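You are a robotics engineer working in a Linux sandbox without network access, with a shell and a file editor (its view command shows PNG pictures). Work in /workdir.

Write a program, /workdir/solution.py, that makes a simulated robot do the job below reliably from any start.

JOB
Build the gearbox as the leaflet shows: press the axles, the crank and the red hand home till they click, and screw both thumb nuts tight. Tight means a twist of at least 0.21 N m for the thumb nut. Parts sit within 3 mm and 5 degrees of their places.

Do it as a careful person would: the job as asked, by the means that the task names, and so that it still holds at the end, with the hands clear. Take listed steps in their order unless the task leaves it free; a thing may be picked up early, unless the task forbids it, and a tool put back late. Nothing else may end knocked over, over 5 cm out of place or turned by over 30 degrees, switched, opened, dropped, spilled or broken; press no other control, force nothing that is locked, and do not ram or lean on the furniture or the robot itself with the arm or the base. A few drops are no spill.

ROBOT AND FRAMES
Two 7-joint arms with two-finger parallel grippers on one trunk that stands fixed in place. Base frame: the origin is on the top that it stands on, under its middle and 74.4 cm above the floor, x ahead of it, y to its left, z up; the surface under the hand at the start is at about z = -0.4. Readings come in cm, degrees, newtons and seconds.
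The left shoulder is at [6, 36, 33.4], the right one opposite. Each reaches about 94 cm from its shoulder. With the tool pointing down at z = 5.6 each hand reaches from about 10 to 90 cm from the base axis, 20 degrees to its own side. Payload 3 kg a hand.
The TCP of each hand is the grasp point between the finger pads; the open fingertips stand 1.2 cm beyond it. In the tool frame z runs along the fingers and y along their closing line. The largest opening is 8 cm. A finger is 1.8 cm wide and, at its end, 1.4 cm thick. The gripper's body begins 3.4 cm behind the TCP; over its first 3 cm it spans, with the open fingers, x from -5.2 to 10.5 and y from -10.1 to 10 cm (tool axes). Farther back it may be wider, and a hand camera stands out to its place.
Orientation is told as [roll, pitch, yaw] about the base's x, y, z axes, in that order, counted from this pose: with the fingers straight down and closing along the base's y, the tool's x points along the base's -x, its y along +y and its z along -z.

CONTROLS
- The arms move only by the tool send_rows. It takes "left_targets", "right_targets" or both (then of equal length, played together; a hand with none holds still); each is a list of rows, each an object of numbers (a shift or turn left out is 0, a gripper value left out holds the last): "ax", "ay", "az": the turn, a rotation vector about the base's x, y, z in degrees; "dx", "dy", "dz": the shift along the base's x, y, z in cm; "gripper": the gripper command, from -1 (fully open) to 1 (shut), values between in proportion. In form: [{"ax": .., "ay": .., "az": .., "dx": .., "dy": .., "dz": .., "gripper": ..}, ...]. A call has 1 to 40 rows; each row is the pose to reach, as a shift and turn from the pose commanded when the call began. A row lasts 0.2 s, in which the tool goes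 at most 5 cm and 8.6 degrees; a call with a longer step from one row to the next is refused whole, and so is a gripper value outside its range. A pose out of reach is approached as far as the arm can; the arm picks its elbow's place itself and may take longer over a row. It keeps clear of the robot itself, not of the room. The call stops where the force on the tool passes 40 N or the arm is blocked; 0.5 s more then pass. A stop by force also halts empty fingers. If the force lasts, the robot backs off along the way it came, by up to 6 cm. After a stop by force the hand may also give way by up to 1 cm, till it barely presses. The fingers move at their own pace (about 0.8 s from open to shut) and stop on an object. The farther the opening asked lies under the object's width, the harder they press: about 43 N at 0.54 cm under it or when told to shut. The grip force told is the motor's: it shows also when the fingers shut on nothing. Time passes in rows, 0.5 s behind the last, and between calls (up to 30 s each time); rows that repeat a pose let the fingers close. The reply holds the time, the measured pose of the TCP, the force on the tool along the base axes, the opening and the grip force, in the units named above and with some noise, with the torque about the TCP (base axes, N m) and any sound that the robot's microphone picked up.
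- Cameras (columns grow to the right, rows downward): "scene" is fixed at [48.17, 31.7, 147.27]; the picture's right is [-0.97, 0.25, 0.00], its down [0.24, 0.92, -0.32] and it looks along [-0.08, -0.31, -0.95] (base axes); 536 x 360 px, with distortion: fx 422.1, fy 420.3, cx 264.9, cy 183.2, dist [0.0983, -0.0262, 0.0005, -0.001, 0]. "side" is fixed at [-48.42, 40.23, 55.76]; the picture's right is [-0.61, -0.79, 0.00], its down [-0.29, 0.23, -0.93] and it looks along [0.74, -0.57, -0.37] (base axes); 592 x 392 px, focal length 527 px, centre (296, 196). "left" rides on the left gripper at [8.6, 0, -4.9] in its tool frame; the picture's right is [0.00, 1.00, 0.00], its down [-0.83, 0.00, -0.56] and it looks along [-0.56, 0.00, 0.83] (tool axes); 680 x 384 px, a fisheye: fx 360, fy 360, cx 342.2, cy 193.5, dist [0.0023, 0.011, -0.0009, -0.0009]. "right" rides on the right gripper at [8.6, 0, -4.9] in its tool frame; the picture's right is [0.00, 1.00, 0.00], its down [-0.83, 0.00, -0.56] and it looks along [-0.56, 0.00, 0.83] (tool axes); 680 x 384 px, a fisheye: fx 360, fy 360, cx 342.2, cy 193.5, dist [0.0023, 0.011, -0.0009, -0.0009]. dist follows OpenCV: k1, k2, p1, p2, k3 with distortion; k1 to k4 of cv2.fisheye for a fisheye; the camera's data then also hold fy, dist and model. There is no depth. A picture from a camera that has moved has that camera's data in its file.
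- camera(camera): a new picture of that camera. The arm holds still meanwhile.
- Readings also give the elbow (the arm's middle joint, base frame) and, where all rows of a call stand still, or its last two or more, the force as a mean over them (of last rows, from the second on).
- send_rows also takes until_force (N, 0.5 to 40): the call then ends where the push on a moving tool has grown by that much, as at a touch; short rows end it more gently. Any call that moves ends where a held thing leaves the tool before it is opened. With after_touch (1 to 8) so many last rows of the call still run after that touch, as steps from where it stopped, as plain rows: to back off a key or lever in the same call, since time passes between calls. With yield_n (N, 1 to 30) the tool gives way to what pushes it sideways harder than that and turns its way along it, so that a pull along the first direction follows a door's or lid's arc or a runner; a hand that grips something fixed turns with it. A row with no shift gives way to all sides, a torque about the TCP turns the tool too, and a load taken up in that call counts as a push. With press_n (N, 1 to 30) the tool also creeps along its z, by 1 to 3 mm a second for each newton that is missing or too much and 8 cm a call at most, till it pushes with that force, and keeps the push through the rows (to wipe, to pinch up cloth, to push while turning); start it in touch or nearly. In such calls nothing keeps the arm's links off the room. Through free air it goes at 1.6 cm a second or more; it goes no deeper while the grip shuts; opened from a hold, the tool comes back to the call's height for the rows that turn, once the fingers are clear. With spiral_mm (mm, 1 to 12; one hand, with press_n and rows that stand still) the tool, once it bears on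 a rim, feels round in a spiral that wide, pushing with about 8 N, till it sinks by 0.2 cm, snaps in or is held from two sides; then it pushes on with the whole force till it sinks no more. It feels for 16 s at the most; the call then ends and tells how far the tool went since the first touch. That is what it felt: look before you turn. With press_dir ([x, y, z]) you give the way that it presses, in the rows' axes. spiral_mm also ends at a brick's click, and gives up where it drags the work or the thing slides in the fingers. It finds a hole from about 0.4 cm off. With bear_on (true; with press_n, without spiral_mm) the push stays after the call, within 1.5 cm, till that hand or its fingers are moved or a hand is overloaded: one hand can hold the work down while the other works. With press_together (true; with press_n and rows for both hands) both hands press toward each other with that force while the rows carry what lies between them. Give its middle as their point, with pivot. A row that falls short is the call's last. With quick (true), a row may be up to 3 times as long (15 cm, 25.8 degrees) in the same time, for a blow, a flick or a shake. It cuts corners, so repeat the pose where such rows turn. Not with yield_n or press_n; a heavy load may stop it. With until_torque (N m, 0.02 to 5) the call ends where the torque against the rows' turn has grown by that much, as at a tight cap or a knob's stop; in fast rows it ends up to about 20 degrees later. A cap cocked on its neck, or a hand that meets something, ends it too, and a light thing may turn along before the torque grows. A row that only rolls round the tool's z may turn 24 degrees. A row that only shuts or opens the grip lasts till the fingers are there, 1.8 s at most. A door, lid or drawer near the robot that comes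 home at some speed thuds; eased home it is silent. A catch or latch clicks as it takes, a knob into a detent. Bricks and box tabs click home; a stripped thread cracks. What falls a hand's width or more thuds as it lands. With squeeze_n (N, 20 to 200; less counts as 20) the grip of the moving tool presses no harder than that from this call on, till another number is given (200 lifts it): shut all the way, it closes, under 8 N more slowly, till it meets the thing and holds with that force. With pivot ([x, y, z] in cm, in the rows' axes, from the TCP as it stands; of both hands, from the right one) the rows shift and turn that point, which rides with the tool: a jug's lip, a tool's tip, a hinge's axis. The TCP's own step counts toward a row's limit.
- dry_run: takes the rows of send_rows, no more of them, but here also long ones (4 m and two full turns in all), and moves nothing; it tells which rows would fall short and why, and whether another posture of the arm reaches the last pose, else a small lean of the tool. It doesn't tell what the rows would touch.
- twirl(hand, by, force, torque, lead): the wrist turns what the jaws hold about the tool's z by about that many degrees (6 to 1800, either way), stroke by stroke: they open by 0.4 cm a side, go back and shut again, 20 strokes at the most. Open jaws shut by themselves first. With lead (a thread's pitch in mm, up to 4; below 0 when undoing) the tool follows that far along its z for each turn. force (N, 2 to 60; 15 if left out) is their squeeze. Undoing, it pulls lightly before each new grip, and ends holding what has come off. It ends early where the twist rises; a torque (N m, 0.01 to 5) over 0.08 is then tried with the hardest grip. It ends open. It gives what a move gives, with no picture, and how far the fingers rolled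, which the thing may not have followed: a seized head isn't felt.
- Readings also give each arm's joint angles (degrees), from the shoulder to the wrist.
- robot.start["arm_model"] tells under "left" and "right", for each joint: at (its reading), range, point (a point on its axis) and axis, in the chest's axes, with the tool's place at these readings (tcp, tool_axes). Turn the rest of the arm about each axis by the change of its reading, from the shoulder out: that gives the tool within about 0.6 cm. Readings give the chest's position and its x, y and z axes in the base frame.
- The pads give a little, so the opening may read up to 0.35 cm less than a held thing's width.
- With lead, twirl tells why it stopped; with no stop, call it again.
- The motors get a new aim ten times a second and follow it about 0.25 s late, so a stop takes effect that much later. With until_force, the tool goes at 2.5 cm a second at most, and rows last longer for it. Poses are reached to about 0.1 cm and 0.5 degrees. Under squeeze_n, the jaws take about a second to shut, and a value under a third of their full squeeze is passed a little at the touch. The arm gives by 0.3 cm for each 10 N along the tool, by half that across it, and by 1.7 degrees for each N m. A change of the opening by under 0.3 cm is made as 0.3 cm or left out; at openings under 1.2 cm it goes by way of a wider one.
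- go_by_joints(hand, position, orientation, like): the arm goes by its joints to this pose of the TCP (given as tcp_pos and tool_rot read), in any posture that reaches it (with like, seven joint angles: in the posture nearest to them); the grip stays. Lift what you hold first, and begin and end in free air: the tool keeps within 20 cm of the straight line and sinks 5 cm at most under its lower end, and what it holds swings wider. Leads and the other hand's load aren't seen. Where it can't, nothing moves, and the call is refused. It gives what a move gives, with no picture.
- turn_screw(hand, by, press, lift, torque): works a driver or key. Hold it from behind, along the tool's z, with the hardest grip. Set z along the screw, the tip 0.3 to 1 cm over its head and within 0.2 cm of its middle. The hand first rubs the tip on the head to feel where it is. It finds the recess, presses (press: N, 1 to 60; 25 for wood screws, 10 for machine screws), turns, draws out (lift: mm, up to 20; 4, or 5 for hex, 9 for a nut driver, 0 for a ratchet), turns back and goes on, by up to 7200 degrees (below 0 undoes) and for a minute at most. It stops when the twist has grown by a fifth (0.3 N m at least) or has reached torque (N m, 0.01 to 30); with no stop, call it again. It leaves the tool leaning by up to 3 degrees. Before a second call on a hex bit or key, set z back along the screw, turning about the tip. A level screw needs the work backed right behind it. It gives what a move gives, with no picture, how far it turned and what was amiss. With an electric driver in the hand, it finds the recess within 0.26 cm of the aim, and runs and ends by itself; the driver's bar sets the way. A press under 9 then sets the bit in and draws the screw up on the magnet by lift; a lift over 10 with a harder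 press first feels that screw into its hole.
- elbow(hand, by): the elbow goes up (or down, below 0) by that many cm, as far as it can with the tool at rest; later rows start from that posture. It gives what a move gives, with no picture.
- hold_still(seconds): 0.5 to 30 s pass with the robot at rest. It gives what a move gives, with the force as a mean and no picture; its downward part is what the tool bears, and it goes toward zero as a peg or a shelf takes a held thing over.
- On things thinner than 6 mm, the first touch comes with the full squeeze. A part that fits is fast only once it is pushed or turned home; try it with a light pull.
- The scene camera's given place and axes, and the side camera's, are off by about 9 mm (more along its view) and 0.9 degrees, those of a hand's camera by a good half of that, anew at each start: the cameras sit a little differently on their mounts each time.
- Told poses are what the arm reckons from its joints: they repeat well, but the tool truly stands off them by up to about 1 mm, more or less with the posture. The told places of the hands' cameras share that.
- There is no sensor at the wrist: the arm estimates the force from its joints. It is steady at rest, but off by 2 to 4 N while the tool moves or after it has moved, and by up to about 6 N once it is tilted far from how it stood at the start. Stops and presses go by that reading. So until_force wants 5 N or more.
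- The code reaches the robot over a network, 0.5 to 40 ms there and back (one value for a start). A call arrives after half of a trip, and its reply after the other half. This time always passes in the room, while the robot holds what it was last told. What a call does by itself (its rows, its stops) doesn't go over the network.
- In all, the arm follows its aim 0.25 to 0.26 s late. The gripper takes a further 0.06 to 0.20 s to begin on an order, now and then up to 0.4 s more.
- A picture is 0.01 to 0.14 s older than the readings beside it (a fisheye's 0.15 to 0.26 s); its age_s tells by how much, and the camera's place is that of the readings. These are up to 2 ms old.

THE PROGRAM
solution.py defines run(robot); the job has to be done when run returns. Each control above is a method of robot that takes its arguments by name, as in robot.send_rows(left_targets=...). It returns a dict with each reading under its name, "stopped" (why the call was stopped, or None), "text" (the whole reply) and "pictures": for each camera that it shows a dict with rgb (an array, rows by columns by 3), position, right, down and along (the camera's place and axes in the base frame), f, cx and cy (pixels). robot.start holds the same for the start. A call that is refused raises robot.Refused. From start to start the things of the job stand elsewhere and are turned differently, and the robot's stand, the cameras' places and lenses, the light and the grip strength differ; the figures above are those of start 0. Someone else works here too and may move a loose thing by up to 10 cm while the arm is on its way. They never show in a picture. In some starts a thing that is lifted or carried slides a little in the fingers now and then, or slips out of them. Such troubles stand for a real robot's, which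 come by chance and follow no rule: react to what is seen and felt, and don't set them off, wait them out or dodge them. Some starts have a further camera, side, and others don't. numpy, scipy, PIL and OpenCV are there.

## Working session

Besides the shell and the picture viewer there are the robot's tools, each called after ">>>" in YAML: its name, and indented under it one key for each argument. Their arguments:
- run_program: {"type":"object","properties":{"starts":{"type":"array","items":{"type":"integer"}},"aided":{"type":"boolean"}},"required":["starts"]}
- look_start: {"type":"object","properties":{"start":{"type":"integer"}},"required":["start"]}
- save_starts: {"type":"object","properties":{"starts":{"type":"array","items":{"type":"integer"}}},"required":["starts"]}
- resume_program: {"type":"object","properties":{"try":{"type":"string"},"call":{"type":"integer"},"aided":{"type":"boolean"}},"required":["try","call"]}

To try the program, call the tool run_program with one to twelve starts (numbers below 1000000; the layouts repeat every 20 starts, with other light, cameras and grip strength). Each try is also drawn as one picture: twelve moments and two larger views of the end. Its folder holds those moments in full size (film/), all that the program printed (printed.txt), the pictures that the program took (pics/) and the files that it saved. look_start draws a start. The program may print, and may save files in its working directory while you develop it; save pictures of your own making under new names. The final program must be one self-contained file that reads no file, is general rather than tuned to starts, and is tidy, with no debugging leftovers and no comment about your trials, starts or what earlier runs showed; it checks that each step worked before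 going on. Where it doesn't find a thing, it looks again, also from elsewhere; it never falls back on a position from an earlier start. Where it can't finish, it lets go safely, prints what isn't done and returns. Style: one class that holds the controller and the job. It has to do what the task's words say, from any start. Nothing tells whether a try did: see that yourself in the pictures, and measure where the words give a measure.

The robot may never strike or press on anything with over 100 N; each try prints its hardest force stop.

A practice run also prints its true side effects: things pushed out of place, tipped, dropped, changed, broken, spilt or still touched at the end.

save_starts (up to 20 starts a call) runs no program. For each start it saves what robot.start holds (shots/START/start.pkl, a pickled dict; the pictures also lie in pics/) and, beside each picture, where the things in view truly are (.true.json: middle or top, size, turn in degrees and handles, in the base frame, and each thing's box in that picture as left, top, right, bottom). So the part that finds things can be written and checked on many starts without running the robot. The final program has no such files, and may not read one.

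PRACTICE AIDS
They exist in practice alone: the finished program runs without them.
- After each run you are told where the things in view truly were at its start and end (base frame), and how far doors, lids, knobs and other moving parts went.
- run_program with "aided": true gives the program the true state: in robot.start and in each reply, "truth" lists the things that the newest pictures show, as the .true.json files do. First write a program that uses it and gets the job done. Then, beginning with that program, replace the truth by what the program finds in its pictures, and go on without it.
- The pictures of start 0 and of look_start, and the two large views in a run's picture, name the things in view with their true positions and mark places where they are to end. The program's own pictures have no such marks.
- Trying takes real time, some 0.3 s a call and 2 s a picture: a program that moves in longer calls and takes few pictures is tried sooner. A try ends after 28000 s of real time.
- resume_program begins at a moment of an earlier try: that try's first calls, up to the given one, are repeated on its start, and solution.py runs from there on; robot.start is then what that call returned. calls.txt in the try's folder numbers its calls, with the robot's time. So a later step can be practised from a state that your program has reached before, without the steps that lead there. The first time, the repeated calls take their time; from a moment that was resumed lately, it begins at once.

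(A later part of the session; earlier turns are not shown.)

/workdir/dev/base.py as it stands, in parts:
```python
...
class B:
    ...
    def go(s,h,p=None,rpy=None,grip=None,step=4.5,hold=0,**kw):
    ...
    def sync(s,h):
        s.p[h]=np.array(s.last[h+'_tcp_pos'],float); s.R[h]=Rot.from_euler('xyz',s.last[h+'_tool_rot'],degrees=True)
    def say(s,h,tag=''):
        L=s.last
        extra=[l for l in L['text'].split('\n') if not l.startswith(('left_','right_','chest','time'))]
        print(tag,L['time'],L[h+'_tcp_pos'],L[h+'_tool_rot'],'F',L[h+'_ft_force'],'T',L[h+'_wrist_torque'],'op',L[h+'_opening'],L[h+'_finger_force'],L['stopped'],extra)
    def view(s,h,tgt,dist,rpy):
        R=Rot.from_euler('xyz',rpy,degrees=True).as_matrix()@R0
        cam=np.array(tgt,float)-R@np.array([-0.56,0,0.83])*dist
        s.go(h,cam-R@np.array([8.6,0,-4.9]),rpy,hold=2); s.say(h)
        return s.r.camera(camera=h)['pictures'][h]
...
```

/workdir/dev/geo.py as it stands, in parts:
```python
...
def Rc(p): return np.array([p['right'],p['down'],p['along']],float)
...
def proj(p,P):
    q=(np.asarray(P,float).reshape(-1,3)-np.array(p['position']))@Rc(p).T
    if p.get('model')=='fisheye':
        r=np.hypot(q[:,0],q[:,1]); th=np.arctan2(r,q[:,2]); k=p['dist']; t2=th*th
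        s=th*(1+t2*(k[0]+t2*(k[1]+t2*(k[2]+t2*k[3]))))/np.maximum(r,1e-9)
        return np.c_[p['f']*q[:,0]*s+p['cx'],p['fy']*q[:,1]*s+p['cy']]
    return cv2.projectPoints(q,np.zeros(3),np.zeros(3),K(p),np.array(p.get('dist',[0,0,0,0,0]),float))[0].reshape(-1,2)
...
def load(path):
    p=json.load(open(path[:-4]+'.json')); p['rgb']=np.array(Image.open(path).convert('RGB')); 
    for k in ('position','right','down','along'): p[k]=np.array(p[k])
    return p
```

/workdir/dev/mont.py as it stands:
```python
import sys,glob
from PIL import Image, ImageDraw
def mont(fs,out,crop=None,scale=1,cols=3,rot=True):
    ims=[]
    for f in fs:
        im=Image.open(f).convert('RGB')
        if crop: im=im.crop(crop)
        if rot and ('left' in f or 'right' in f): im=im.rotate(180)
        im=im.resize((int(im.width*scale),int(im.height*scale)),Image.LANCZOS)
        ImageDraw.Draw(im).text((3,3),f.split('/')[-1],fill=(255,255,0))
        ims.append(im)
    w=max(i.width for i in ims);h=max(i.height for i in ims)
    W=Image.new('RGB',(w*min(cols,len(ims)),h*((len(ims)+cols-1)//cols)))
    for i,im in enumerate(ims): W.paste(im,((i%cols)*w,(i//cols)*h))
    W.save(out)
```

View /workdir/v/a.png

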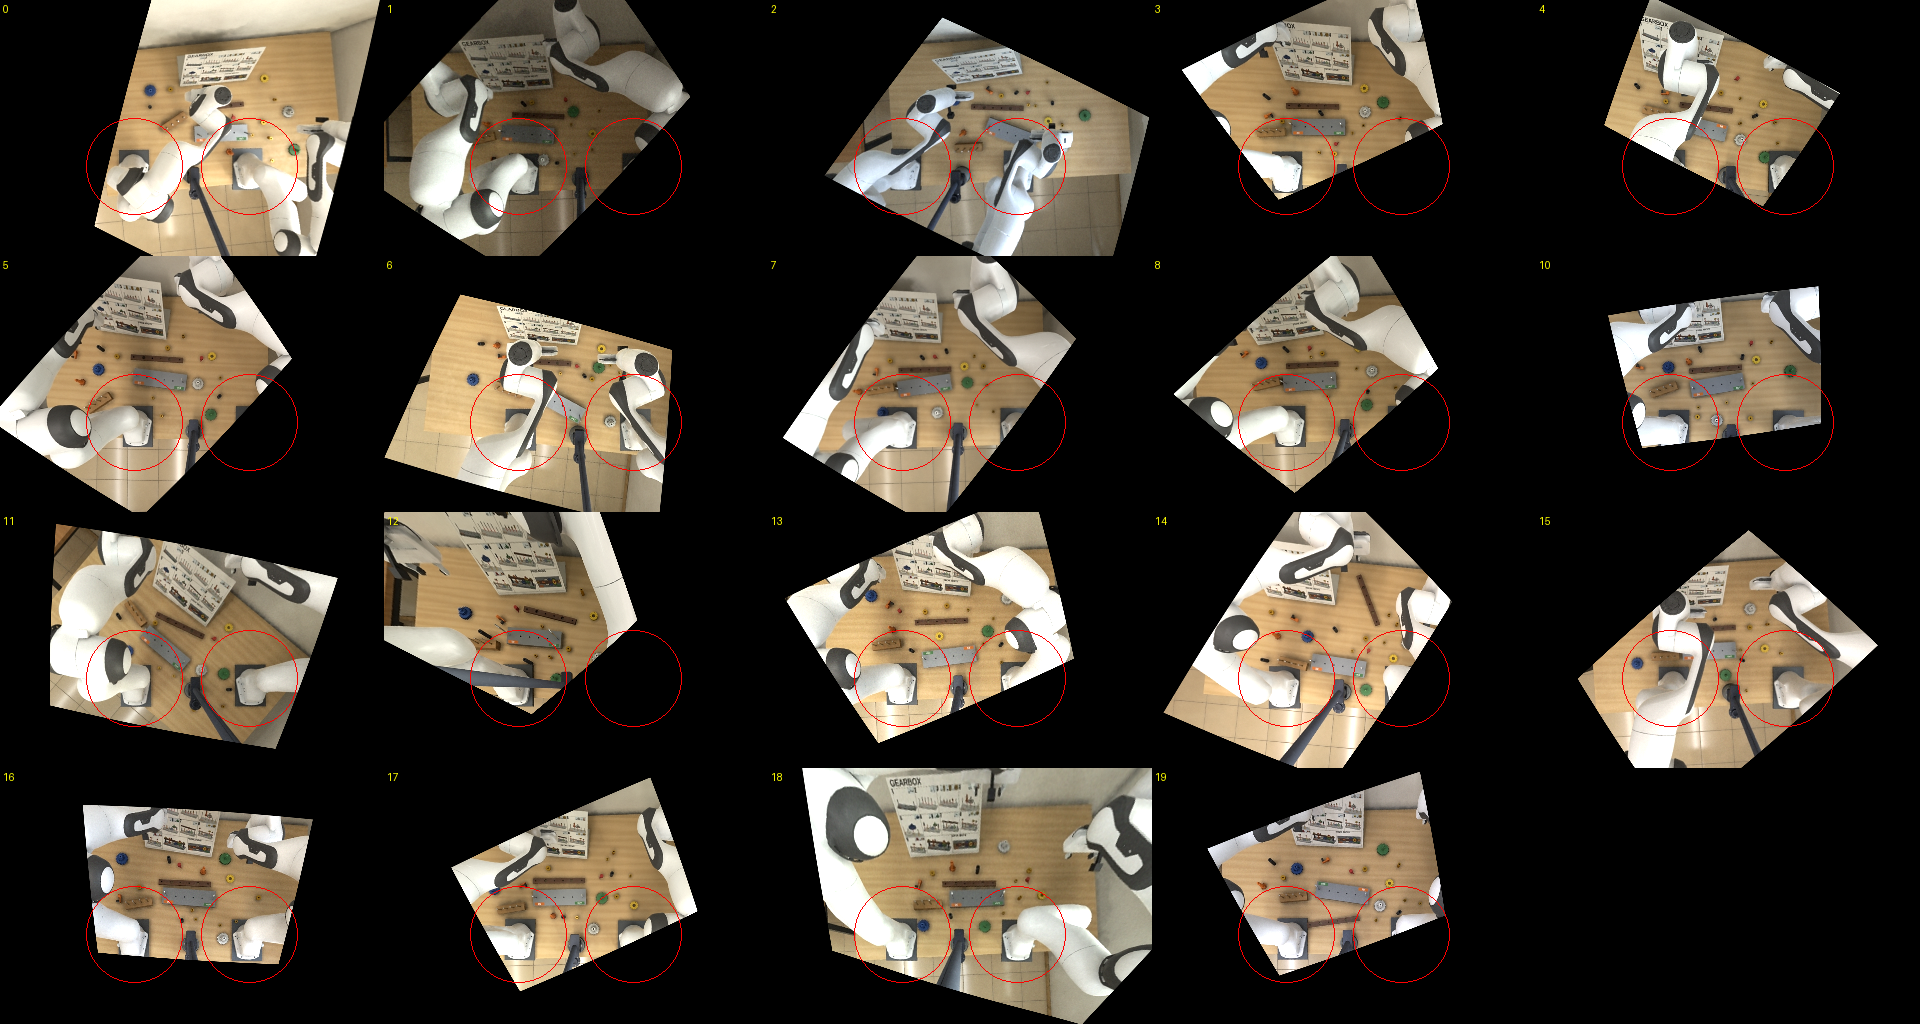

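```bash
cd /workdir; cat > dev/kin.py <<'E'
import numpy as np
from scipy.spatial.transform import Rotation as Rot
DOWN=np.diag([-1.,1,-1])
DH=[(0,0,0),(0,-1,0),(0,1,31.6),(8.25,1,0),(-8.25,-1,38.4),(0,1,0),(8.8,1,0)]
SIGN={'left':np.array([-1,1,-1,-1,-1,-1,-1]),'right':np.array([1,1,1,-1,1,-1,1])}
OFF=np.array([0,0,0,0,0,180,0])
LIM=np.array([[-164.0, 164.0], [-99.0, 99.0], [-164.0, 164.0], [6.0, 174.0], [-164.0, 164.0], [-33.0, 179.0], [-209.0, 119.0]])
SH={'left':np.array([6,36,33.4]),'right':np.array([6,-36,33.4])}
def frames(h,J):
    q=np.radians(np.atleast_2d(J)*SIGN[h]+OFF); n=len(q)
    T=np.tile(np.eye(4),(n,1,1)); T[:,:3,3]=SH[h]; out=[T]
    for i,(a,sa,d) in enumerate(DH):
        ca=1-abs(sa); c,s=np.cos(q[:,i]),np.sin(q[:,i]); A=np.zeros((n,4,4))
        A[:,0,0]=c;A[:,0,1]=-s;A[:,0,3]=a
        A[:,1,0]=s*ca;A[:,1,1]=c*ca;A[:,1,2]=-sa;A[:,1,3]=-d*sa
        A[:,2,0]=s*sa;A[:,2,1]=c*sa;A[:,2,2]=ca;A[:,2,3]=d*ca;A[:,3,3]=1
        T=T@A; out.append(T)
    E=np.diag([-1.,-1,1,1]);E[2,3]=20.7; out.append(T@E)
    return np.stack(out,1)
def ik(h,p,R,step=5):
    z=R[:,2]; v=p-20.7*z-SH[h]
    u=np.array([v[0],v[1],0.]); n=np.cross([0,0,1.],u); u=np.cross(z,n); u/=np.linalg.norm(u)
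    psi=np.radians(np.arange(-180,180,step))[:,None]
    x6=np.cos(psi)*u+np.sin(psi)*np.cross(z,u); y6=-z
    V=v-8.8*x6; D2=(V*V).sum(1)
    l1,l2=np.hypot(31.6,8.25),np.hypot(38.4,8.25)
    dot=lambda a,b:(a*b).sum(-1)
    out=[]
    with np.errstate(invalid='ignore'):
        q4=np.arccos((l1*l1+l2*l2-D2)/(2*l1*l2))-np.pi-np.arctan2(8.25,31.6)-np.arctan2(8.25,38.4)
        s4,c4=np.sin(q4)[:,None],np.cos(q4)[:,None]
        Vx=31.6*s4+8.25*c4-8.25; Vy=31.6*c4-8.25*s4+38.4
        A,B=dot(V,x6),V@y6
        q7=np.arctan2(x6@R[:,1],-x6@R[:,0])
        for sg in (1,-1):
            q6=(np.arctan2(A,B)+sg*np.arccos(Vy[:,0]/np.hypot(A,B)))%(2*np.pi)
            s6,c6=np.sin(q6)[:,None],np.cos(q6)[:,None]
            y4=s6*x6+c6*y6; x5=c6*x6-s6*y6; x4=(V-Vy*y4)/Vx
            q5=np.arctan2(-dot(x5,np.cross(x4,y4)),dot(x5,x4))
            x3=c4*x4-s4*y4; z3=s4*x4+c4*y4
            for s2 in (1,-1):
                q1=np.arctan2(s2*z3[:,1],s2*z3[:,0]); q2=s2*np.arccos(z3[:,2])
                y2=np.c_[-np.sin(q1),np.cos(q1),0*q1]
                q3=np.arctan2(dot(x3,y2),dot(x3,np.cross(y2,z3)))
                out.append(np.c_[q1,q2,q3,q4,q5,q6,q7,psi])
    J=np.degrees(np.vstack(out)); psi=J[:,7]; J=(J[:,:7]-OFF)*SIGN[h]
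    J[:,6]=(J[:,6]+225)%360-225
    ok=((J>LIM[:,0])&(J<LIM[:,1])).all(1)
    return J[ok],psi[ok]
E
python3 - <<'E'
import sys; sys.path.insert(0,'dev')
from kin import *
import pickle
np.set_printoptions(precision=1,suppress=True,linewidth=150)
for s in (0,1,2):
    d=pickle.load(open(f'shots/{s}/start.pkl','rb'))
    for h in ('left','right'):
        J=d['arm_model'][h]['at']; T=frames(h,J)[0,-1]
        S,psi=ik(h,T[:3,3],T[:3,:3],1)
        print(T[:3,3].round(2).tolist(),d[h+'_tcp_pos'],Rot.from_matrix(T[:3,:3]@DOWN).as_euler('xyz',degrees=True),np.abs(S-J).max(1).min().round(1))
for r,z in ((18,20),(18,10),(18,2)):
    S,psi=ik('left',np.array([6+r,36,z]),Rot.from_euler('z',-90,degrees=True).as_matrix()@DOWN,20)
    print(r,z); print(np.c_[S,psi][(np.abs(S[:,2])<100)&(psi<=0)])
E
```

```text
[48.55, -0.1, 30.81] [48.55, -0.08, 30.8] [-0.  -0.   0.1] 10.0
[33.23, -49.8, 36.66] [33.24, -49.77, 36.67] [-0.   0.1  0. ] 0.4
[39.08, 47.62, 31.49] [39.12, 47.6, 31.49] [ 0.  0. -0.] 0.9
[57.24, 4.69, 30.94] [57.25, 4.67, 30.94] [ 0. -0. -0.] 1.7
[55.36, -8.29, 29.44] [55.36, -8.27, 29.44] [-0.   0.   0.1] 1.6
[37.13, -56.02, 28.33] [37.13, -56.01, 28.3] [-0.1 -0.1  0. ] 0.8
18 20
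[]
18 10
[[  93.5  -25.3  -74.4  173.5  117.7  -27.7 -190.  -100. ]]
18 2
[[  49.7   17.   -23.3  169.4  127.     8.3 -190.  -100. ]
 [  86.4   24.8  -50.1  173.6  117.4   21.3 -170.   -80. ]]
```

```bash
cd /workdir; cat >> dev/kin.py <<'E'
SPH=np.array([
(0,-1,0,-28.4,8.3),(0,-7,0,-29,7.5),
(1,0,-7.5,0,6),(1,0,-3,0,6),(1,0,-3,-7,6),(1,0,0,-12,6),(1,0,0,-18,6),
(2,0,0,3,6),(2,0,0,7.5,6),(2,0,-7,3,6),(2,0,-12,0,6),(2,0,-17,0,6),
(3,0,0,-10,6),(3,0,0,-6,5),(3,8,6,0,5.5),(3,8,2,0,5.5),
(4,-8,9.5,0,6),(4,0,0,2,5.5),(4,0,0,6,5.5),(4,-8,6,0,5.5),
(5,0,7.5,0,5.5),(5,0,0,-22,6),(5,0,5,-17,5),(5,0,8.5,-10,3.5),
(6,0,0,0,5),(6,8.8,-1,0,4.8),(6,8.8,3.5,0,5.2),
(7,0,0,7,4.8),
(8,0,-7,-6.5,3.4),(8,0,0,-7,3.6),(8,0,7,-6.5,3.4),(8,0,-7,-10,3.4),(8,0,7,-10,3.4),(8,9,0,-6.5,2.5),(8,6,0,-10,2.5)],float)
def spheres(h,J):
    T=frames(h,J)[:,SPH[:,0].astype(int)]
    return np.einsum('nsij,sj->nsi',T[...,:3,:3],SPH[:,1:4])+T[...,:3,3]
def selfgap(h,J):
    P=spheres(h,J); a=SPH[:,0]<=2; b=SPH[:,0]>=5
    return (np.linalg.norm(P[:,a,None]-P[:,None,b],axis=-1)-SPH[a,4][:,None]-SPH[b,4]).min((1,2))
E
python3 - <<'E'
import sys; sys.path.insert(0,'dev')
from kin import *
np.set_printoptions(precision=0,suppress=True,linewidth=150)
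for z in (2,6,10,13,16,19,22,26):
    line=''
    for r in (13,15,17,18,20,22,24,26,28):
        best=None
        for yaw in (-180,-135,-90,-45,0,45,90,135):
            S,psi=ik('left',np.array([6+r,36,z]),Rot.from_euler('z',yaw,degrees=True).as_matrix()@DOWN,3)
            if len(S):
                g=selfgap('left',S); i=g.argmax()
                if best is None or g[i]>best[0]: best=(g[i],psi[i],S[i])
        line+=' %2d:'%r+('%5.1f/%4d'%best[:2] if best else '     -    ')
    print('%2d'%z,line)
for r,z in ((21.5,2),(25.7,20),(26.5,18),(25.8,10)):
    S,psi=ik('left',np.array([6+r,36,z]),Rot.from_euler('z',-180,degrees=True).as_matrix()@DOWN,3)
    if len(S): i=np.abs(psi).argmin(); print(r,z,S[i],psi[i],selfgap('left',S)[i])
E
```

```text
 2  13:  2.2/-150 15:  4.2/-144 17:  6.2/-141 18:  7.2/-147 20:  9.2/-135 22: 10.9/-156 24: 11.8/-159 26: 12.6/-159 28: 13.3/-159
 6  13:  2.1/-153 15:  4.0/-153 17:  5.9/-156 18:  6.8/-156 20:  8.7/-156 22: 10.5/-159 24: 11.3/-159 26: 12.2/-159 28: 13.0/-159
10  13: -1.0/-153 15: -0.5/ 156 17: -0.8/-156 18: -0.6/-156 20:  1.9/-156 22:  5.7/-159 24:  8.9/-159 26: 11.6/-159 28: 12.8/-159
13  13:     -     15:  1.6/-156 17:  2.3/-156 18:  2.6/-156 20:  3.0/-156 22:  3.9/-159 24:  5.9/-159 26:  8.8/-159 28: 11.8/-159
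16  13:  0.6/-153 15:  2.2/-156 17:  3.3/ 156 18:  3.8/-156 20:  4.7/-156 22:  5.9/ 159 24:  6.6/-159 26:  7.9/-159 28:  5.5/  51
19  13:     -     15:     -     17:     -     18:     -     20:     -     22:     -     24:     -     26:  4.7/  51 28:  6.4/  51
22  13:     -     15:     -     17:     -     18:     -     20:     -     22:     -     24:  4.5/  51 26:  6.1/  51 28:  7.6/  51
26  13:     -     15:     -     17:     -     18:     -     20:     -     22:  5.8/  48 24:  7.2/  51 26:  8.2/  54 28:  8.9/  54
21.5 2 [  50.   36.  -60.  173.  -68.  -33. -120.] 59.99999999999999 4.8712600412399
25.7 20 [-132.   71.  118.  174.  -60.   74. -138.] 42.0 4.474781836576463
26.5 18 [-132.   64.  115.  174.  -63.   67. -138.] 42.0 4.332619574897313
25.8 10 [-67.  26.  81. 157. 123. -31.  66.] -114.00000000000001 4.8807583277065465
```

```bash
cd /workdir; cat dev/base.py dev/kin.py > solution.py; cat >> solution.py <<'E'
import time
np.set_printoptions(precision=0,suppress=True,linewidth=150)
def run(robot):
    b=B(robot)
    h='left'
    def gj(r,az,z,yaw,psi0,tilt=0):
        p=np.array([6+r*np.cos(np.radians(az)),36+r*np.sin(np.radians(az)),z])
        S,psi=ik(h,p,Rot.from_euler('xyz',[0,tilt,yaw],degrees=True).as_matrix()@DOWN,3)
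        k=np.abs(S[:,2])<110; S=S[k]; psi=psi[k]
        i=np.abs(psi-psi0).argmin(); t=time.time()
        try: b.last=robot.go_by_joints(hand=h,position=p.tolist(),orientation=[0,tilt,yaw],like=S[i].tolist())
        except robot.Refused as e: print('refused',e,S[i]); return
        b.sync(h)
        print('GJ',psi[i],S[i],selfgap(h,S[i]),np.array(b.last[h+'_joint angles']),(b.p[h]-p).round(2).tolist(),b.last[h+'_tool_rot'],b.last['time'],round(time.time()-t,1),b.last['stopped'])
    def dz(d):
        t=time.time(); p=b.p[h]+[0,0,d]; b.go(h,p,step=2)
        print('  dz',d,np.array(b.last[h+'_joint angles']),(np.array(b.last[h+'_tcp_pos'])-p).round(2).tolist(),b.last[h+'_tool_rot'],b.last['time'],round(time.time()-t,1),[v for k,v in b.last.items() if 'reach' in k or 'allow' in k])
    gj(45,30,25,0,0)
    gj(40,60,25,-100,0)
    gj(30,30,20,-100,0)
    gj(18,30,14,-100,-150)
    for d in (-4,-4,-4,12): dz(d)
    gj(15,30,8,-140,-150)
    for d in (-6,6): dz(d)
    gj(23,30,15,-100,-150)
    for d in (-4,-4,8): dz(d)
    gj(25,30,15,-100,-50)
    for d in (-4,-4,8): dz(d)
    gj(35,30,20,-150,0,-20)
    gj(20,30,14,-150,0,-25)
    for d in (-8,8): dz(d)
E
```

```text
(no output)
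```

>>> run_program:
  starts: [18]
  aided: true

```text
start 18: the program ran to its end; ended at 43 s after 23 calls; force stops 0; side effects: none; picture: runs/006_start18/film.png
truly, at the start (base frame, cm): gearbox base middle [28.2, -10.3, 5.3], turned -87.0 degrees; short brass collar middle [19.6, -26.9, 0.4], turned 50.0 degrees; short brass collar middle [39.5, -34.4, 0.4], turned -10.0 degrees; medium brass collar middle [19.1, -55.1, 1.0], turned 98.0 degrees; tall brass collar middle [28.6, -36.4, 1.5], turned 38.0 degrees; input pinion middle [46.6, 4.6, 3.4], turned 110.0 degrees; double gear middle [60.1, -26.7, 2.1], turned 35.0 degrees; double gear middle [11.4, 22.1, 1.5], turned 31.0 degrees; output gear middle [11.2, -15.5, 2.6], turned -5.0 degrees; pillar sleeve middle [16.7, 5.3, 2.6], turned -157.0 degrees; pillar sleeve middle [44.6, -10.6, 2.6], turned 45.0 degrees; wooden bridge middle [37.3, -5.7, 0.4], turned -88.0 degrees; scale ring middle [30.8, -50.4, 0.4], turned -69.0 degrees; steel axle middle [23.4, 25.1, 4.3], turned -177.0 degrees; steel axle middle [23.6, 21.1, 4.3], turned -177.0 degrees; steel axle middle [23.8, 17.1, 4.3], turned -177.0 degrees
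truly, at the end (base frame, cm): gearbox base middle [28.2, -10.3, 5.3], turned -87.0 degrees; short brass collar middle [19.6, -26.9, 0.4], turned 50.0 degrees; short brass collar middle [39.5, -34.4, 0.4], turned -10.0 degrees; medium brass collar middle [19.1, -55.1, 1.0], turned 98.0 degrees; tall brass collar middle [28.6, -36.4, 1.5], turned 38.0 degrees; input pinion middle [46.6, 4.6, 3.4], turned 110.0 degrees; double gear middle [60.1, -26.7, 2.1], turned 35.0 degrees; double gear middle [11.4, 22.1, 1.5], turned 31.0 degrees; output gear middle [11.2, -15.5, 2.6], turned -5.0 degrees; pillar sleeve middle [16.7, 5.3, 2.6], turned -157.0 degrees; pillar sleeve middle [44.6, -10.6, 2.6], turned 45.0 degrees; wooden bridge middle [37.3, -5.7, 0.4], turned -88.0 degrees; scale ring middle [30.8, -50.4, 0.4], turned -69.0 degrees; steel axle middle [23.4, 25.1, 4.3], turned -177.0 degrees; steel axle middle [23.6, 21.1, 4.3], turned -177.0 degrees; steel axle middle [23.8, 17.1, 4.3], turned -177.0 degrees
2.  172.   -2.   40. -129.] [0.03, -0.01, -0.05] [0.0, 0.1, -99.9] 8.1 1.3 None
refused it found no way there; nothing moved [ 22. -14. -43. 166. 158. -27.  80.]
  dz -4 [ -28.  -24.   -3.  174.   -2.   30. -129.] [0.01, 0.04, 0.05] [0.1, -0.1, -99.9] 9.0 0.6 [[120.0, -290.0]]
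  dz -4 [ -12.  -14.  -23.  174.  -16.   20. -119.] [-0.07, 0.04, 0.02] [0.0, -0.1, -99.9] 10.0 0.7 [[110.0, -240.0]]
  dz -4 [  -6.   -2.  -26.  173.   -6.    9. -126.] [0.0, 0.01, 0.06] [0.1, 0.0, -99.8] 10.9 0.6 [[90.0, -250.0]]
  dz 12 [ -14.  -34.  -21.  172.  -17.   42. -118.] [-0.09, 0.0, 0.03] [0.1, -0.1, -99.8] 12.6 1.2 [[120.0, -290.0]]
refused it found no way there; nothing moved [-113.    4.   93.  170.  160.  -11.   40.]
  dz -6 [ -12.  -20.  -24.  174.  -18.   26. -118.] [-0.01, 0.0, 0.04] [0.1, -0.1, -99.9] 13.7 0.8 [[110.0, -240.0]]
  dz 6 [ -13.  -34.  -21.  172.  -18.   42. -118.] [-0.08, -0.01, 0.07] [0.1, 0.0, -99.9] 14.8 0.8 [[120.0, -290.0]]
GJ -150.0 [ 46. -13. -67. 157. 156. -31.  80.] [4.] [ 45. -12. -67. 156. 157. -30.  79.] [-0.01, -0.03, -0.01] [-0.2, 0.1, -100.1] 20.1 3.8 None
  dz -4 [ 79. -12. -99. 158. 150. -24.  87.] [0.02, 0.06, 0.03] [-0.1, 0.0, -100.1] 21.1 1.0 [[330.0, -40.0]]
  dz -4 [ 106.  -15. -123.  160.  132.  -17.  109.] [0.02, -0.04, -0.02] [0.0, -0.2, -100.0] 22.0 0.7 [[350.0, -40.0]]
  dz 8 [ 48. -14. -69. 157. 154. -31.  83.] [0.0, 0.06, -0.03] [-0.2, 0.0, -100.1] 23.3 1.0 [[110.0, -40.0]]
GJ -144.0 [-120.   16.  100.  154.  150.  -33.   86.] [6.] [-120.   16.   99.  154.  151.  -33.   85.] [0.05, -0.03, 0.02] [-0.1, -0.2, -100.2] 28.7 3.8 None
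  dz -4 [-95.  16.  76. 155. 144. -26.  93.] [-0.06, 0.02, -0.03] [-0.1, -0.3, -100.3] 29.7 0.9 [[320.0, -40.0]]
  dz -4 [-73.  18.  56. 157. 131. -20. 109.] [-0.05, -0.03, -0.03] [-0.1, -0.1, -100.1] 30.6 0.6 [[340.0, -40.0]]
  dz 8 [-121.   14.  100.  153.  153.  -32.   82.] [-0.07, 0.07, -0.04] [-0.1, 0.1, -100.1] 31.9 0.9 [[290.0, -40.0]]
GJ 0.0 [ -30.  -11.    0.  149.    0.   61. -180.] [12.] [ -31.  -10.    1.  149.    0.   61. -180.] [0.01, 0.0, 0.01] [0.1, -20.2, -149.8] 38.7 4.5 None
GJ -14.999999999999998 [ -60.  -29.   37.  174.   20.   58. -195.] [6.] [ -61.  -29.   38.  174.   21.   58. -196.] [-0.0, -0.02, -0.01] [0.2, -24.9, -149.9] 40.6 1.4 None
  dz -8 [ -93.   -5.   67.  174.   11.   34. -187.] [0.04, -0.01, 0.03] [-0.1, -25.0, -149.8] 41.9 0.8 [[20.0, -350.0]]
  dz 8 [ -71.  -35.   52.  173.   30.   61. -203.] [0.05, 0.03, 0.04] [-0.1, -24.7, -149.8] 43.2 0.8 [[10.0, -350.0]]
```

```bash
cd /workdir; cat dev/base.py dev/kin.py > solution.py; cat >> solution.py <<'E'
import time
np.set_printoptions(precision=0,suppress=True,linewidth=150)
def pair(h,J):
    P=spheres(h,J)[0]; a=np.flatnonzero(SPH[:,0]<=2); b=np.flatnonzero(SPH[:,0]>=5)
    D=np.linalg.norm(P[a,None]-P[None,b],axis=-1)-SPH[a,4][:,None]-SPH[b,4]
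    i,j=np.unravel_index(D.argmin(),D.shape); return round(D.min(),1),int(a[i]),int(b[j])
def run(robot):
    b=B(robot)
    h='left'; az=np.radians(30)
    P=lambda r,z:np.array([6+r*np.cos(az),36+r*np.sin(az),z])
    def gj(r,z,yaw,psi0,tilt=0):
        p=P(r,z); yaw=(yaw+30+180)%360-180
        S,psi=ik(h,p,Rot.from_euler('xyz',[0,tilt,yaw],degrees=True).as_matrix()@DOWN,3)
        k=np.abs(S[:,2])<100; S=S[k]; psi=psi[k]
        if not len(S): print('no ik'); return
        i=np.abs(np.abs(psi)-psi0).argmin(); t=time.time()
        try: b.last=robot.go_by_joints(hand=h,position=p.tolist(),orientation=[0,tilt,yaw],like=S[i].tolist())
        except robot.Refused as e: print('refused',e,S[i]); return
        b.sync(h); return True
    def inw(z,tag):
        b.go(h,P(11,z),step=1.5); J=np.array(b.last[h+'_joint angles']); p=b.last[h+'_tcp_pos']
        print(tag,'r %.1f z %.1f'%(np.hypot(p[0]-6,p[1]-36),p[2]),J,'%.1f %d %d'%pair(h,J),[v.split(':')[1][:25] for k,v in b.last.items() if 'reach' in k],b.last['stopped'] or '')
        b.go(h,P(27,z),step=3)
    for z in (14,10,3):
        for yaw in (180,90,0):
            if gj(27,z,yaw,150): inw(z,f'flip {yaw}')
    for z in (3,8,14):
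        for yaw,tilt in ((180,-25),(0,25),(180,-40)):
            if gj(32,z+4,yaw,0,tilt): b.go(h,P(32,z+(3 if tilt==-40 else 0))); inw(z+(3 if tilt==-40 else 0),f'tilt {yaw} {tilt}')
E
```

```text
(no output)
```

>>> run_program:
  starts: [18]
  aided: true

```text
start 18: the program ran to its end; ended at 144 s after 63 calls; force stops 4, the hardest at 62 N; side effects: none; picture: runs/007_start18/film.png
truly, at the start (base frame, cm): gearbox base middle [28.2, -10.3, 5.3], turned -87.0 degrees; short brass collar middle [19.6, -26.9, 0.4], turned 50.0 degrees; short brass collar middle [39.5, -34.4, 0.4], turned -10.0 degrees; medium brass collar middle [19.1, -55.1, 1.0], turned 98.0 degrees; tall brass collar middle [28.6, -36.4, 1.5], turned 38.0 degrees; input pinion middle [46.6, 4.6, 3.4], turned 110.0 degrees; double gear middle [60.1, -26.7, 2.1], turned 35.0 degrees; double gear middle [11.4, 22.1, 1.5], turned 31.0 degrees; output gear middle [11.2, -15.5, 2.6], turned -5.0 degrees; pillar sleeve middle [16.7, 5.3, 2.6], turned -157.0 degrees; pillar sleeve middle [44.6, -10.6, 2.6], turned 45.0 degrees; wooden bridge middle [37.3, -5.7, 0.4], turned -88.0 degrees; scale ring middle [30.8, -50.4, 0.4], turned -69.0 degrees; steel axle middle [23.4, 25.1, 4.3], turned -177.0 degrees; steel axle middle [23.6, 21.1, 4.3], turned -177.0 degrees; steel axle middle [23.8, 17.1, 4.3], turned -177.0 degrees
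truly, at the end (base frame, cm): gearbox base middle [28.2, -10.3, 5.3], turned -87.0 degrees; short brass collar middle [19.6, -26.9, 0.4], turned 50.0 degrees; short brass collar middle [39.5, -34.4, 0.4], turned -10.0 degrees; medium brass collar middle [19.1, -55.1, 1.0], turned 98.0 degrees; tall brass collar middle [28.6, -36.4, 1.5], turned 38.0 degrees; input pinion middle [46.6, 4.6, 3.4], turned 110.0 degrees; double gear middle [60.1, -26.7, 2.1], turned 35.0 degrees; double gear middle [11.4, 22.1, 1.5], turned 31.0 degrees; output gear middle [11.2, -15.5, 2.6], turned -5.0 degrees; pillar sleeve middle [16.7, 5.3, 2.6], turned -157.0 degrees; pillar sleeve middle [44.6, -10.6, 2.6], turned 45.0 degrees; wooden bridge middle [37.3, -5.7, 0.4], turned -88.0 degrees; scale ring middle [30.8, -50.4, 0.4], turned -69.0 degrees; steel axle middle [23.4, 25.1, 4.3], turned -177.0 degrees; steel axle middle [23.6, 21.1, 4.3], turned -177.0 degrees; steel axle middle [23.8, 17.1, 4.3], turned -177.0 degrees
flip 180 r 17.6 z 14.0 [-147.   20.  131.  168.  148.  -29.   44.] 0.6 2 25 [' the arm would meet the r'] 
flip 90 r 17.5 z 14.0 [-147.   20.  131.  168.  148.  -29.  -46.] -1.1 4 32 [' the arm would meet the r'] 
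flip 0 r 17.4 z 14.0 [-149.   20.  132.  168.  149.  -29. -137.] -0.2 4 33 [' the arm would meet the r'] 
flip 180 r 19.3 z 10.0 [-108.    5.   84.  162.  164.  -18.   20.] 0.9 2 26 [' the arm would meet the r'] 
flip 90 r 19.8 z 9.9 [-99.   5.  75. 161. 165. -18. -70.] 1.9 2 26 [' the arm would meet the r'] 
flip 0 r 19.4 z 9.9 [-108.    4.   84.  162.  165.  -18. -160.] 0.9 2 26 [' the arm would meet the r'] 
flip 180 r 15.0 z 3.0 [-14.  13.  -2. 168. 155.   2.  39.] 4.2 6 27 [' the arm would meet the r'] 
flip 90 r 19.8 z 3.0 [-23.  15.   7. 162. 144.  -3. -39.] 2.7 0 30 [' the arm would meet the r'] 
flip 0 r 20.8 z 3.0 [ -28.   17.   10.  159.  148.   -5. -136.] 2.7 0 33 [' the arm would meet the r'] 
tilt 180 -25 r 17.4 z 2.9 [  46.   16.  -59.  174.   44.   30. -209.] -1.1 8 23 [' joint 4, 7 at its end (1'] 
tilt 0 25 r 16.9 z 3.1 [ 76.  52. -70. 171.  78.  64. -49.] -2.7 8 23 [' the arm would meet the r'] 
tilt 180 -40 r 14.4 z 6.0 [ 79.  46. -80. 172.  62.  67. -56.] -2.6 8 23 [' the arm would meet the r'] 
tilt 180 -25 r 13.5 z 8.0 [ 71.  30. -85. 170.  39.  65. -75.] 1.6 8 23 [' the arm would meet the r'] 
tilt 0 25 r 15.9 z 8.1 [ 97.  98. -75. 174.  86. 113. -52.] -4.2 8 23 [' joint 2, 4 at its end (1'] 
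tilt 180 -40 r 11.4 z 11.0 [ 69.  63. -82. 166.  53. 100. -73.] 1.4 8 23 [' the arm would meet the r'] 
tilt 180 -25 r 11.0 z 14.0 [ 49.  21. -83. 163.  22.  88. -94.] 3.6 8 28 [] 
tilt 0 25 r 15.8 z 13.9 [-85. -99.  88. 174.  69. 114. -55.] -3.2 2 23 [' joint 2, 4 at its end (1'] 
tilt 180 -40 r 11.0 z 17.0 [  24.  -81.  -79.  174.  -48.  109. -129.] 3.5 8 24 []
```

```bash
cd /workdir; grep -v "s send_rows$\|go_by_joints$" runs/007_start18/calls.txt | cut -c1-200; cat dev/base.py > solution.py; cat >> solution.py <<'E'
def run(robot):
    b=B(robot)
    b.go('left',[42,30,28]); b.go('right',[42,-12,25])
    b.view('left',[42,-12,31],26,[0,-56,-90])
    b.go('right',None,[0,0,90],hold=2); robot.camera(camera='left')
    b.go('right',None,[0,0,-90],grip=0.4,hold=2); robot.camera(camera='left'); b.say('right')
    b.go('right',None,[0,0,70],grip=0.4,hold=2)
    b.view('left',[42,-12,25],17,[0,-56,-90]); robot.camera(camera='right')
    b.go('right',None,None,grip=1,hold=4); robot.camera(camera='right'); b.say('right')
E
python3 - <<'E'
import json
for s in range(20):
    if s==9: continue
    T=json.load(open(f'shots/{s}/pics/000_scene.true.json'))['things']
    z=T[0]['foot_top_z'][0]
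    for t in T:
        if (abs(t['foot_top_z'][0]-z)>0.11 and 'axle' not in t['name']) or t['tilt']: print(s,z,t)
E
```

```text
(no output)
```

>>> run_program:
  starts: [16]
  aided: true

```text
start 16: the program ran to its end; ended at 24 s after 14 calls; force stops 0; side effects: none; picture: runs/008_start16/film.png
truly, at the start (base frame, cm): gearbox base middle [29.3, 1.0, 4.6], turned -94.0 degrees; short brass collar middle [12.2, -18.6, -0.3], turned -27.0 degrees; short brass collar middle [15.9, -3.3, -0.3], turned -143.0 degrees; medium brass collar middle [14.4, -28.5, 0.2], turned -51.0 degrees; tall brass collar middle [21.2, -1.0, 0.8], turned -160.0 degrees; input pinion middle [45.7, -7.9, 2.6], turned 31.0 degrees; double gear middle [3.7, -20.4, 1.3], turned 85.0 degrees; double gear middle [53.9, 43.1, 0.8], turned 19.0 degrees; output gear middle [54.0, -21.9, 1.8], turned -151.0 degrees; pillar sleeve middle [52.2, 13.3, 1.8], turned 143.0 degrees; pillar sleeve middle [14.7, 5.3, 1.8], turned -95.0 degrees; wooden bridge middle [38.7, 3.5, -0.3], turned -93.0 degrees; scale ring middle [41.5, -25.0, -0.4], turned 72.0 degrees; steel axle middle [24.6, 38.2, 3.5], turned -171.0 degrees; steel axle middle [25.2, 34.2, 3.5], turned -171.0 degrees; steel axle middle [25.9, 30.3, 3.5], turned -171.0 degrees
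truly, at the end (base frame, cm): gearbox base middle [29.3, 1.0, 4.6], turned -94.0 degrees; short brass collar middle [12.2, -18.6, -0.3], turned -27.0 degrees; short brass collar middle [15.9, -3.3, -0.3], turned -143.0 degrees; medium brass collar middle [14.4, -28.5, 0.2], turned -51.0 degrees; tall brass collar middle [21.2, -1.0, 0.8], turned -160.0 degrees; input pinion middle [45.7, -7.9, 2.6], turned 31.0 degrees; double gear middle [3.7, -20.4, 1.3], turned 85.0 degrees; double gear middle [53.9, 43.1, 0.8], turned 19.0 degrees; output gear middle [54.0, -21.9, 1.8], turned -151.0 degrees; pillar sleeve middle [52.2, 13.3, 1.8], turned 143.0 degrees; pillar sleeve middle [14.7, 5.3, 1.8], turned -95.0 degrees; wooden bridge middle [38.7, 3.5, -0.3], turned -93.0 degrees; scale ring middle [41.5, -25.0, -0.4], turned 72.0 degrees; steel axle middle [24.6, 38.2, 3.5], turned -171.0 degrees; steel axle middle [25.2, 34.2, 3.5], turned -171.0 degrees; steel axle middle [25.9, 30.3, 3.5], turned -171.0 degrees
 6.2 [41.95, 5.19, 35.39] [0.0, -55.9, -90.0] F [-0.4, 4.9, -3.1] T [-0.68, -0.1, -0.07] op 8.0 0.1 None ["left joints allow a turn about the tool's z of: [190.0, -220.0]"]
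 15.2 [42.0, -12.01, 24.97] [-0.2, -0.2, -90.0] F [0.9, -0.2, 0.7] T [0.08, -0.1, -0.03] op 2.41 0.1 None ["right joints allow a turn about the tool's z of: [30.0, -340.0]"]
 21.9 [41.95, -3.84, 29.4] [-0.1, -55.9, -90.0] F [-0.4, 6.2, -1.9] T [-0.51, 0.1, 0.01] op 8.0 0.0 None ["left joints allow a turn about the tool's z of: [200.0, -230.0]"]
 23.9 [42.02, -12.02, 24.98] [0.1, -0.1, 70.0] F [1.7, -1.4, 1.5] T [0.17, 0.3, 0.01] op 0.0 14.8 None ["right joints allow a turn about the tool's z of: [190.0, -180.0]"]
```

```bash
cd /workdir; python3 -c "
import sys; sys.path.insert(0,'dev')
from mont import *
fs=[f for f in sorted(glob.glob('runs/008_start16/pics/*.png')) if '/000' not in f]
mont(fs,'v/a.png',(140,0,540,384),1.5,3)
"; ls runs/007_start18/film; sed -n 30,36p runs/007_start18/calls.txt
```

```text
00_0s.png
01_13s.png
02_25s.png
03_37s.png
04_51s.png
05_64s.png
06_70s.png
07_81s.png
08_96s.png
09_114s.png
10_132s.png
11_144s.png
30 68.5 s send_rows
31 69.8 s send_rows
32 75.3 s go_by_joints
33 76.0 s send_rows
34 81.3 s send_rows
35 82.6 s send_rows
36 84.0 s go_by_joints
```

View /workdir/v/a.png

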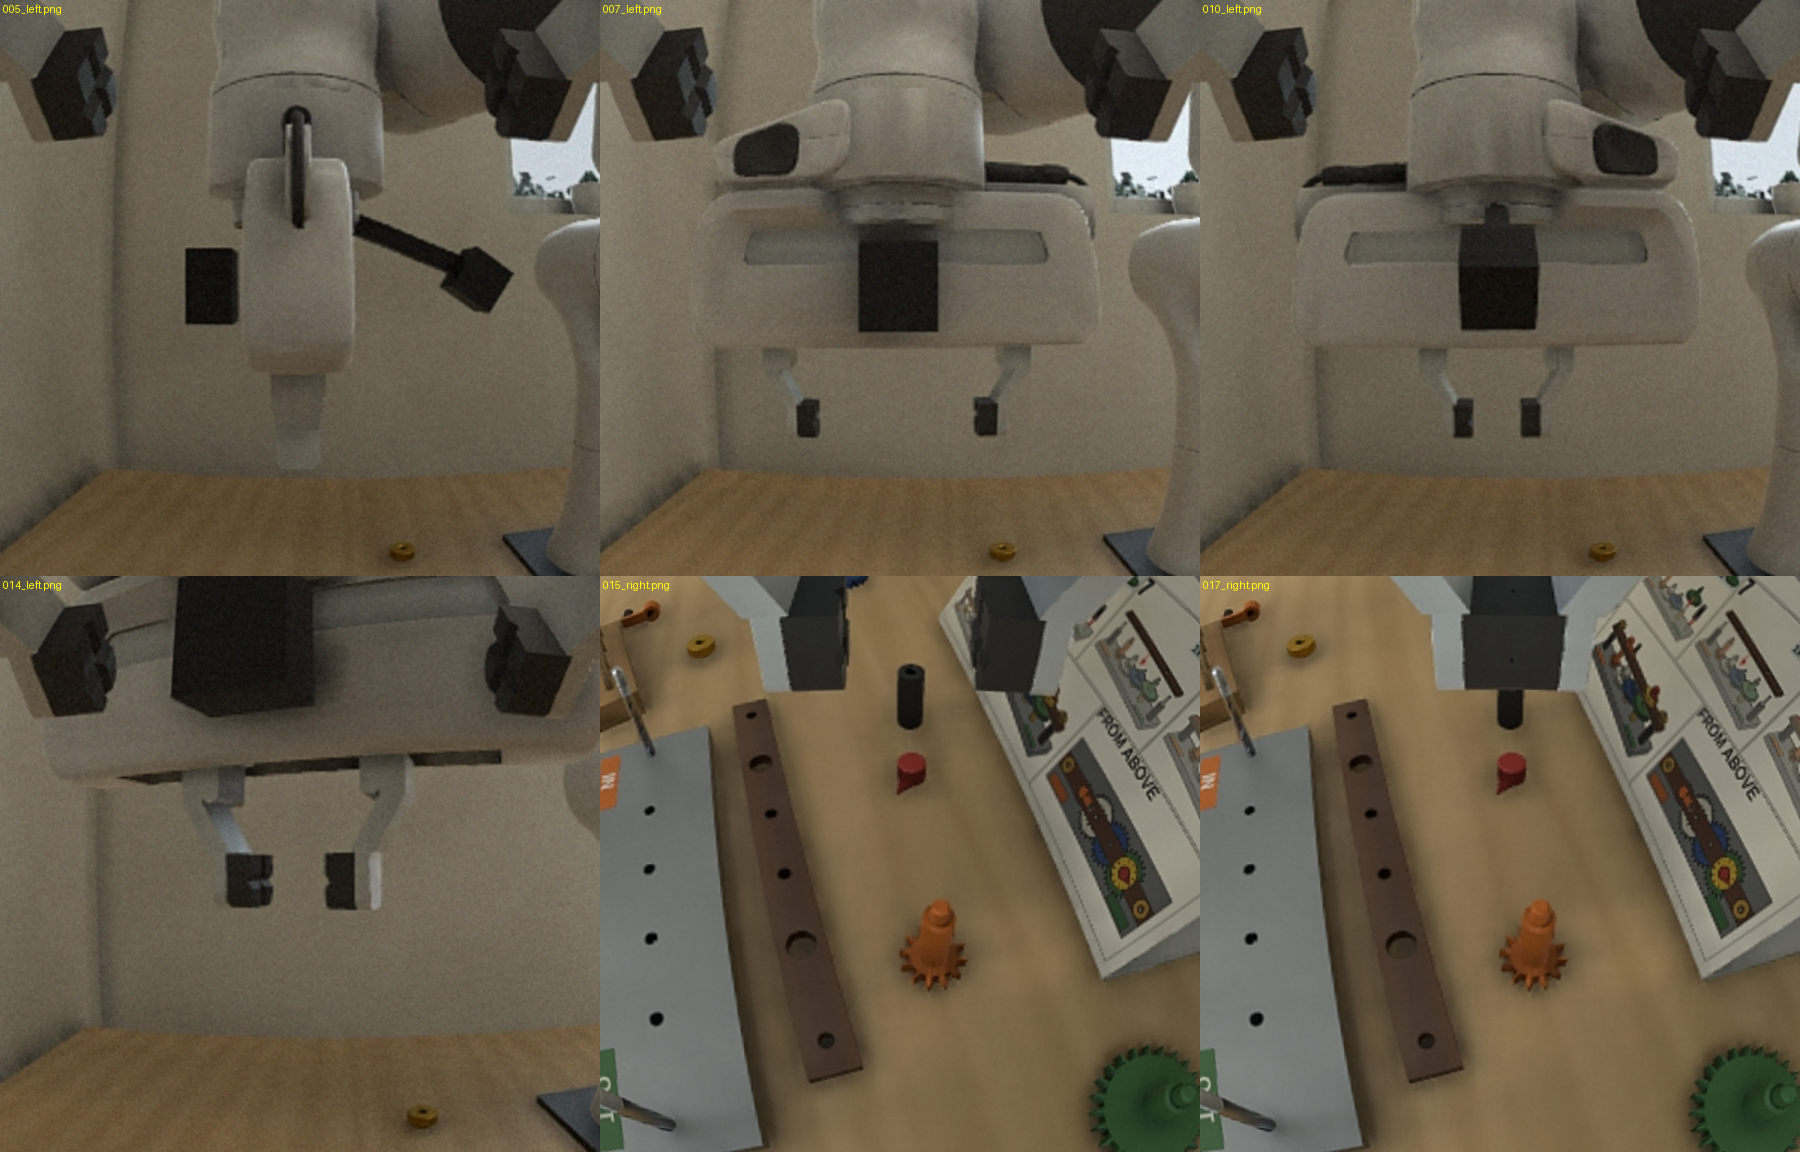

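```bash
cd /workdir; python3 - <<'E'
import sys; sys.path.insert(0,'dev')
from geo import *
from PIL import ImageDraw
np.set_printoptions(precision=2,suppress=True,linewidth=170)
def feat(rgb):
    L=np.log(cv2.GaussianBlur(rgb.astype('float32'),(0,0),0.8)+4)
    return np.dstack([L[...,0]-L[...,1],L[...,1]-L[...,2],L[...,1]])
sc=1.6
xs=np.arange(110,-50,-1/sc); ys=np.arange(120,-120,-1/sc)
X,Y=np.meshgrid(xs,ys,indexing='ij'); P=np.c_[X.ravel(),Y.ravel(),0*X.ravel()]
W=Image.new('RGB',(len(ys)*5,len(xs)*4)); n=0
for s in range(20):
    if s==9: continue
    line=''; M=[]
    for c in ('left','right','scene'):
        p=load(f'shots/{s}/pics/000_{c}.png'); F=feat(p['rgb']); f=F.reshape(-1,3)
        m=np.array([.27,.45])
        for r in (.25,.15,.1,.06): k=np.linalg.norm(f[:,:2]-m,axis=1)<r; w=np.median(f[k],0); m=w[:2]
        line+=f' {c} {w[:2]} {np.exp(w[2]):.0f} {k.mean():.2f}'
        wood=((np.abs(F[...,0]-w[0])<.06)&(np.abs(F[...,1]-w[1])<.1)).astype('uint8')
        wood=cv2.morphologyEx(wood,cv2.MORPH_OPEN,np.ones((5,5)))
        uv=proj(p,P); q=(P-p['position'])@Rc(p).T; uv[np.hypot(q[:,0],q[:,1])>1.8*q[:,2]]=-1
        uv=uv.reshape(*X.shape,2).astype('float32')
        M.append(cv2.remap(wood*255,uv[...,0],uv[...,1],cv2.INTER_NEAREST))
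    print(s,line)
    im=Image.fromarray(np.dstack(M)); d=ImageDraw.Draw(im); d.text((3,3),str(s),fill='yellow')
    for y in (36,-36): d.ellipse([(120-y-10)*sc,(110-16)*sc,(120-y+10)*sc,(110+4)*sc],outline='orange')
    W.paste(im,((n%5)*len(ys),(n//5)*len(xs))); n+=1
W.resize((1440,768)).save('v/a.png')
E
```

```text
0  left [0.21 0.41] 125 0.46 right [0.1  0.32] 125 0.53 scene [0.15 0.3 ] 123 0.22
1  left [0.21 0.42] 88 0.56 right [0.23 0.44] 69 0.47 scene [0.21 0.43] 56 0.20
2  left [0.14 0.33] 94 0.41 right [0.12 0.3 ] 92 0.64 scene [0.11 0.24] 96 0.46
3  left [0.19 0.37] 96 0.31 right [0.24 0.46] 78 0.41 scene [0.2  0.39] 98 0.43
4  left [0.2  0.38] 112 0.48 right [0.2 0.4] 99 0.55 scene [0.17 0.36] 109 0.51
5  left [0.22 0.38] 105 0.52 right [0.23 0.41] 85 0.46 scene [0.21 0.37] 98 0.34
6  left [0.17 0.37] 119 0.39 right [0.16 0.37] 98 0.50 scene [0.18 0.36] 131 0.40
7  left [0.18 0.35] 90 0.46 right [0.21 0.36] 86 0.39 scene [0.19 0.35] 94 0.29
8  left [0.22 0.42] 90 0.46 right [0.24 0.42] 85 0.49 scene [0.2  0.39] 94 0.36
10  left [0.17 0.28] 106 0.29 right [0.17 0.31] 88 0.48 scene [0.15 0.27] 99 0.53
11  left [0.28 0.41] 143 0.48 right [0.21 0.36] 118 0.18 scene [0.2  0.38] 92 0.31
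12  left [0.26 0.44] 100 0.61 right [0.2  0.42] 92 0.36 scene [0.2 0.4] 93 0.32
13  left [0.21 0.37] 117 0.52 right [0.21 0.37] 113 0.30 scene [0.19 0.38] 121 0.30
14  left [0.29 0.4 ] 97 0.39 right [0.13 0.31] 107 0.64 scene [0.21 0.36] 122 0.29
15  left [0.16 0.33] 117 0.43 right [0.19 0.36] 94 0.45 scene [0.2  0.34] 112 0.32
16  left [0.21 0.39] 95 0.41 right [0.18 0.37] 92 0.61 scene [0.2  0.34] 101 0.41
17  left [0.26 0.44] 98 0.40 right [0.21 0.45] 84 0.42 scene [0.2  0.38] 106 0.43
18  left [0.17 0.34] 115 0.41 right [0.18 0.39] 102 0.62 scene [0.16 0.36] 104 0.18
19  left [0.25 0.34] 117 0.39 right [0.2  0.34] 94 0.51 scene [0.19 0.28] 108 0.54
```

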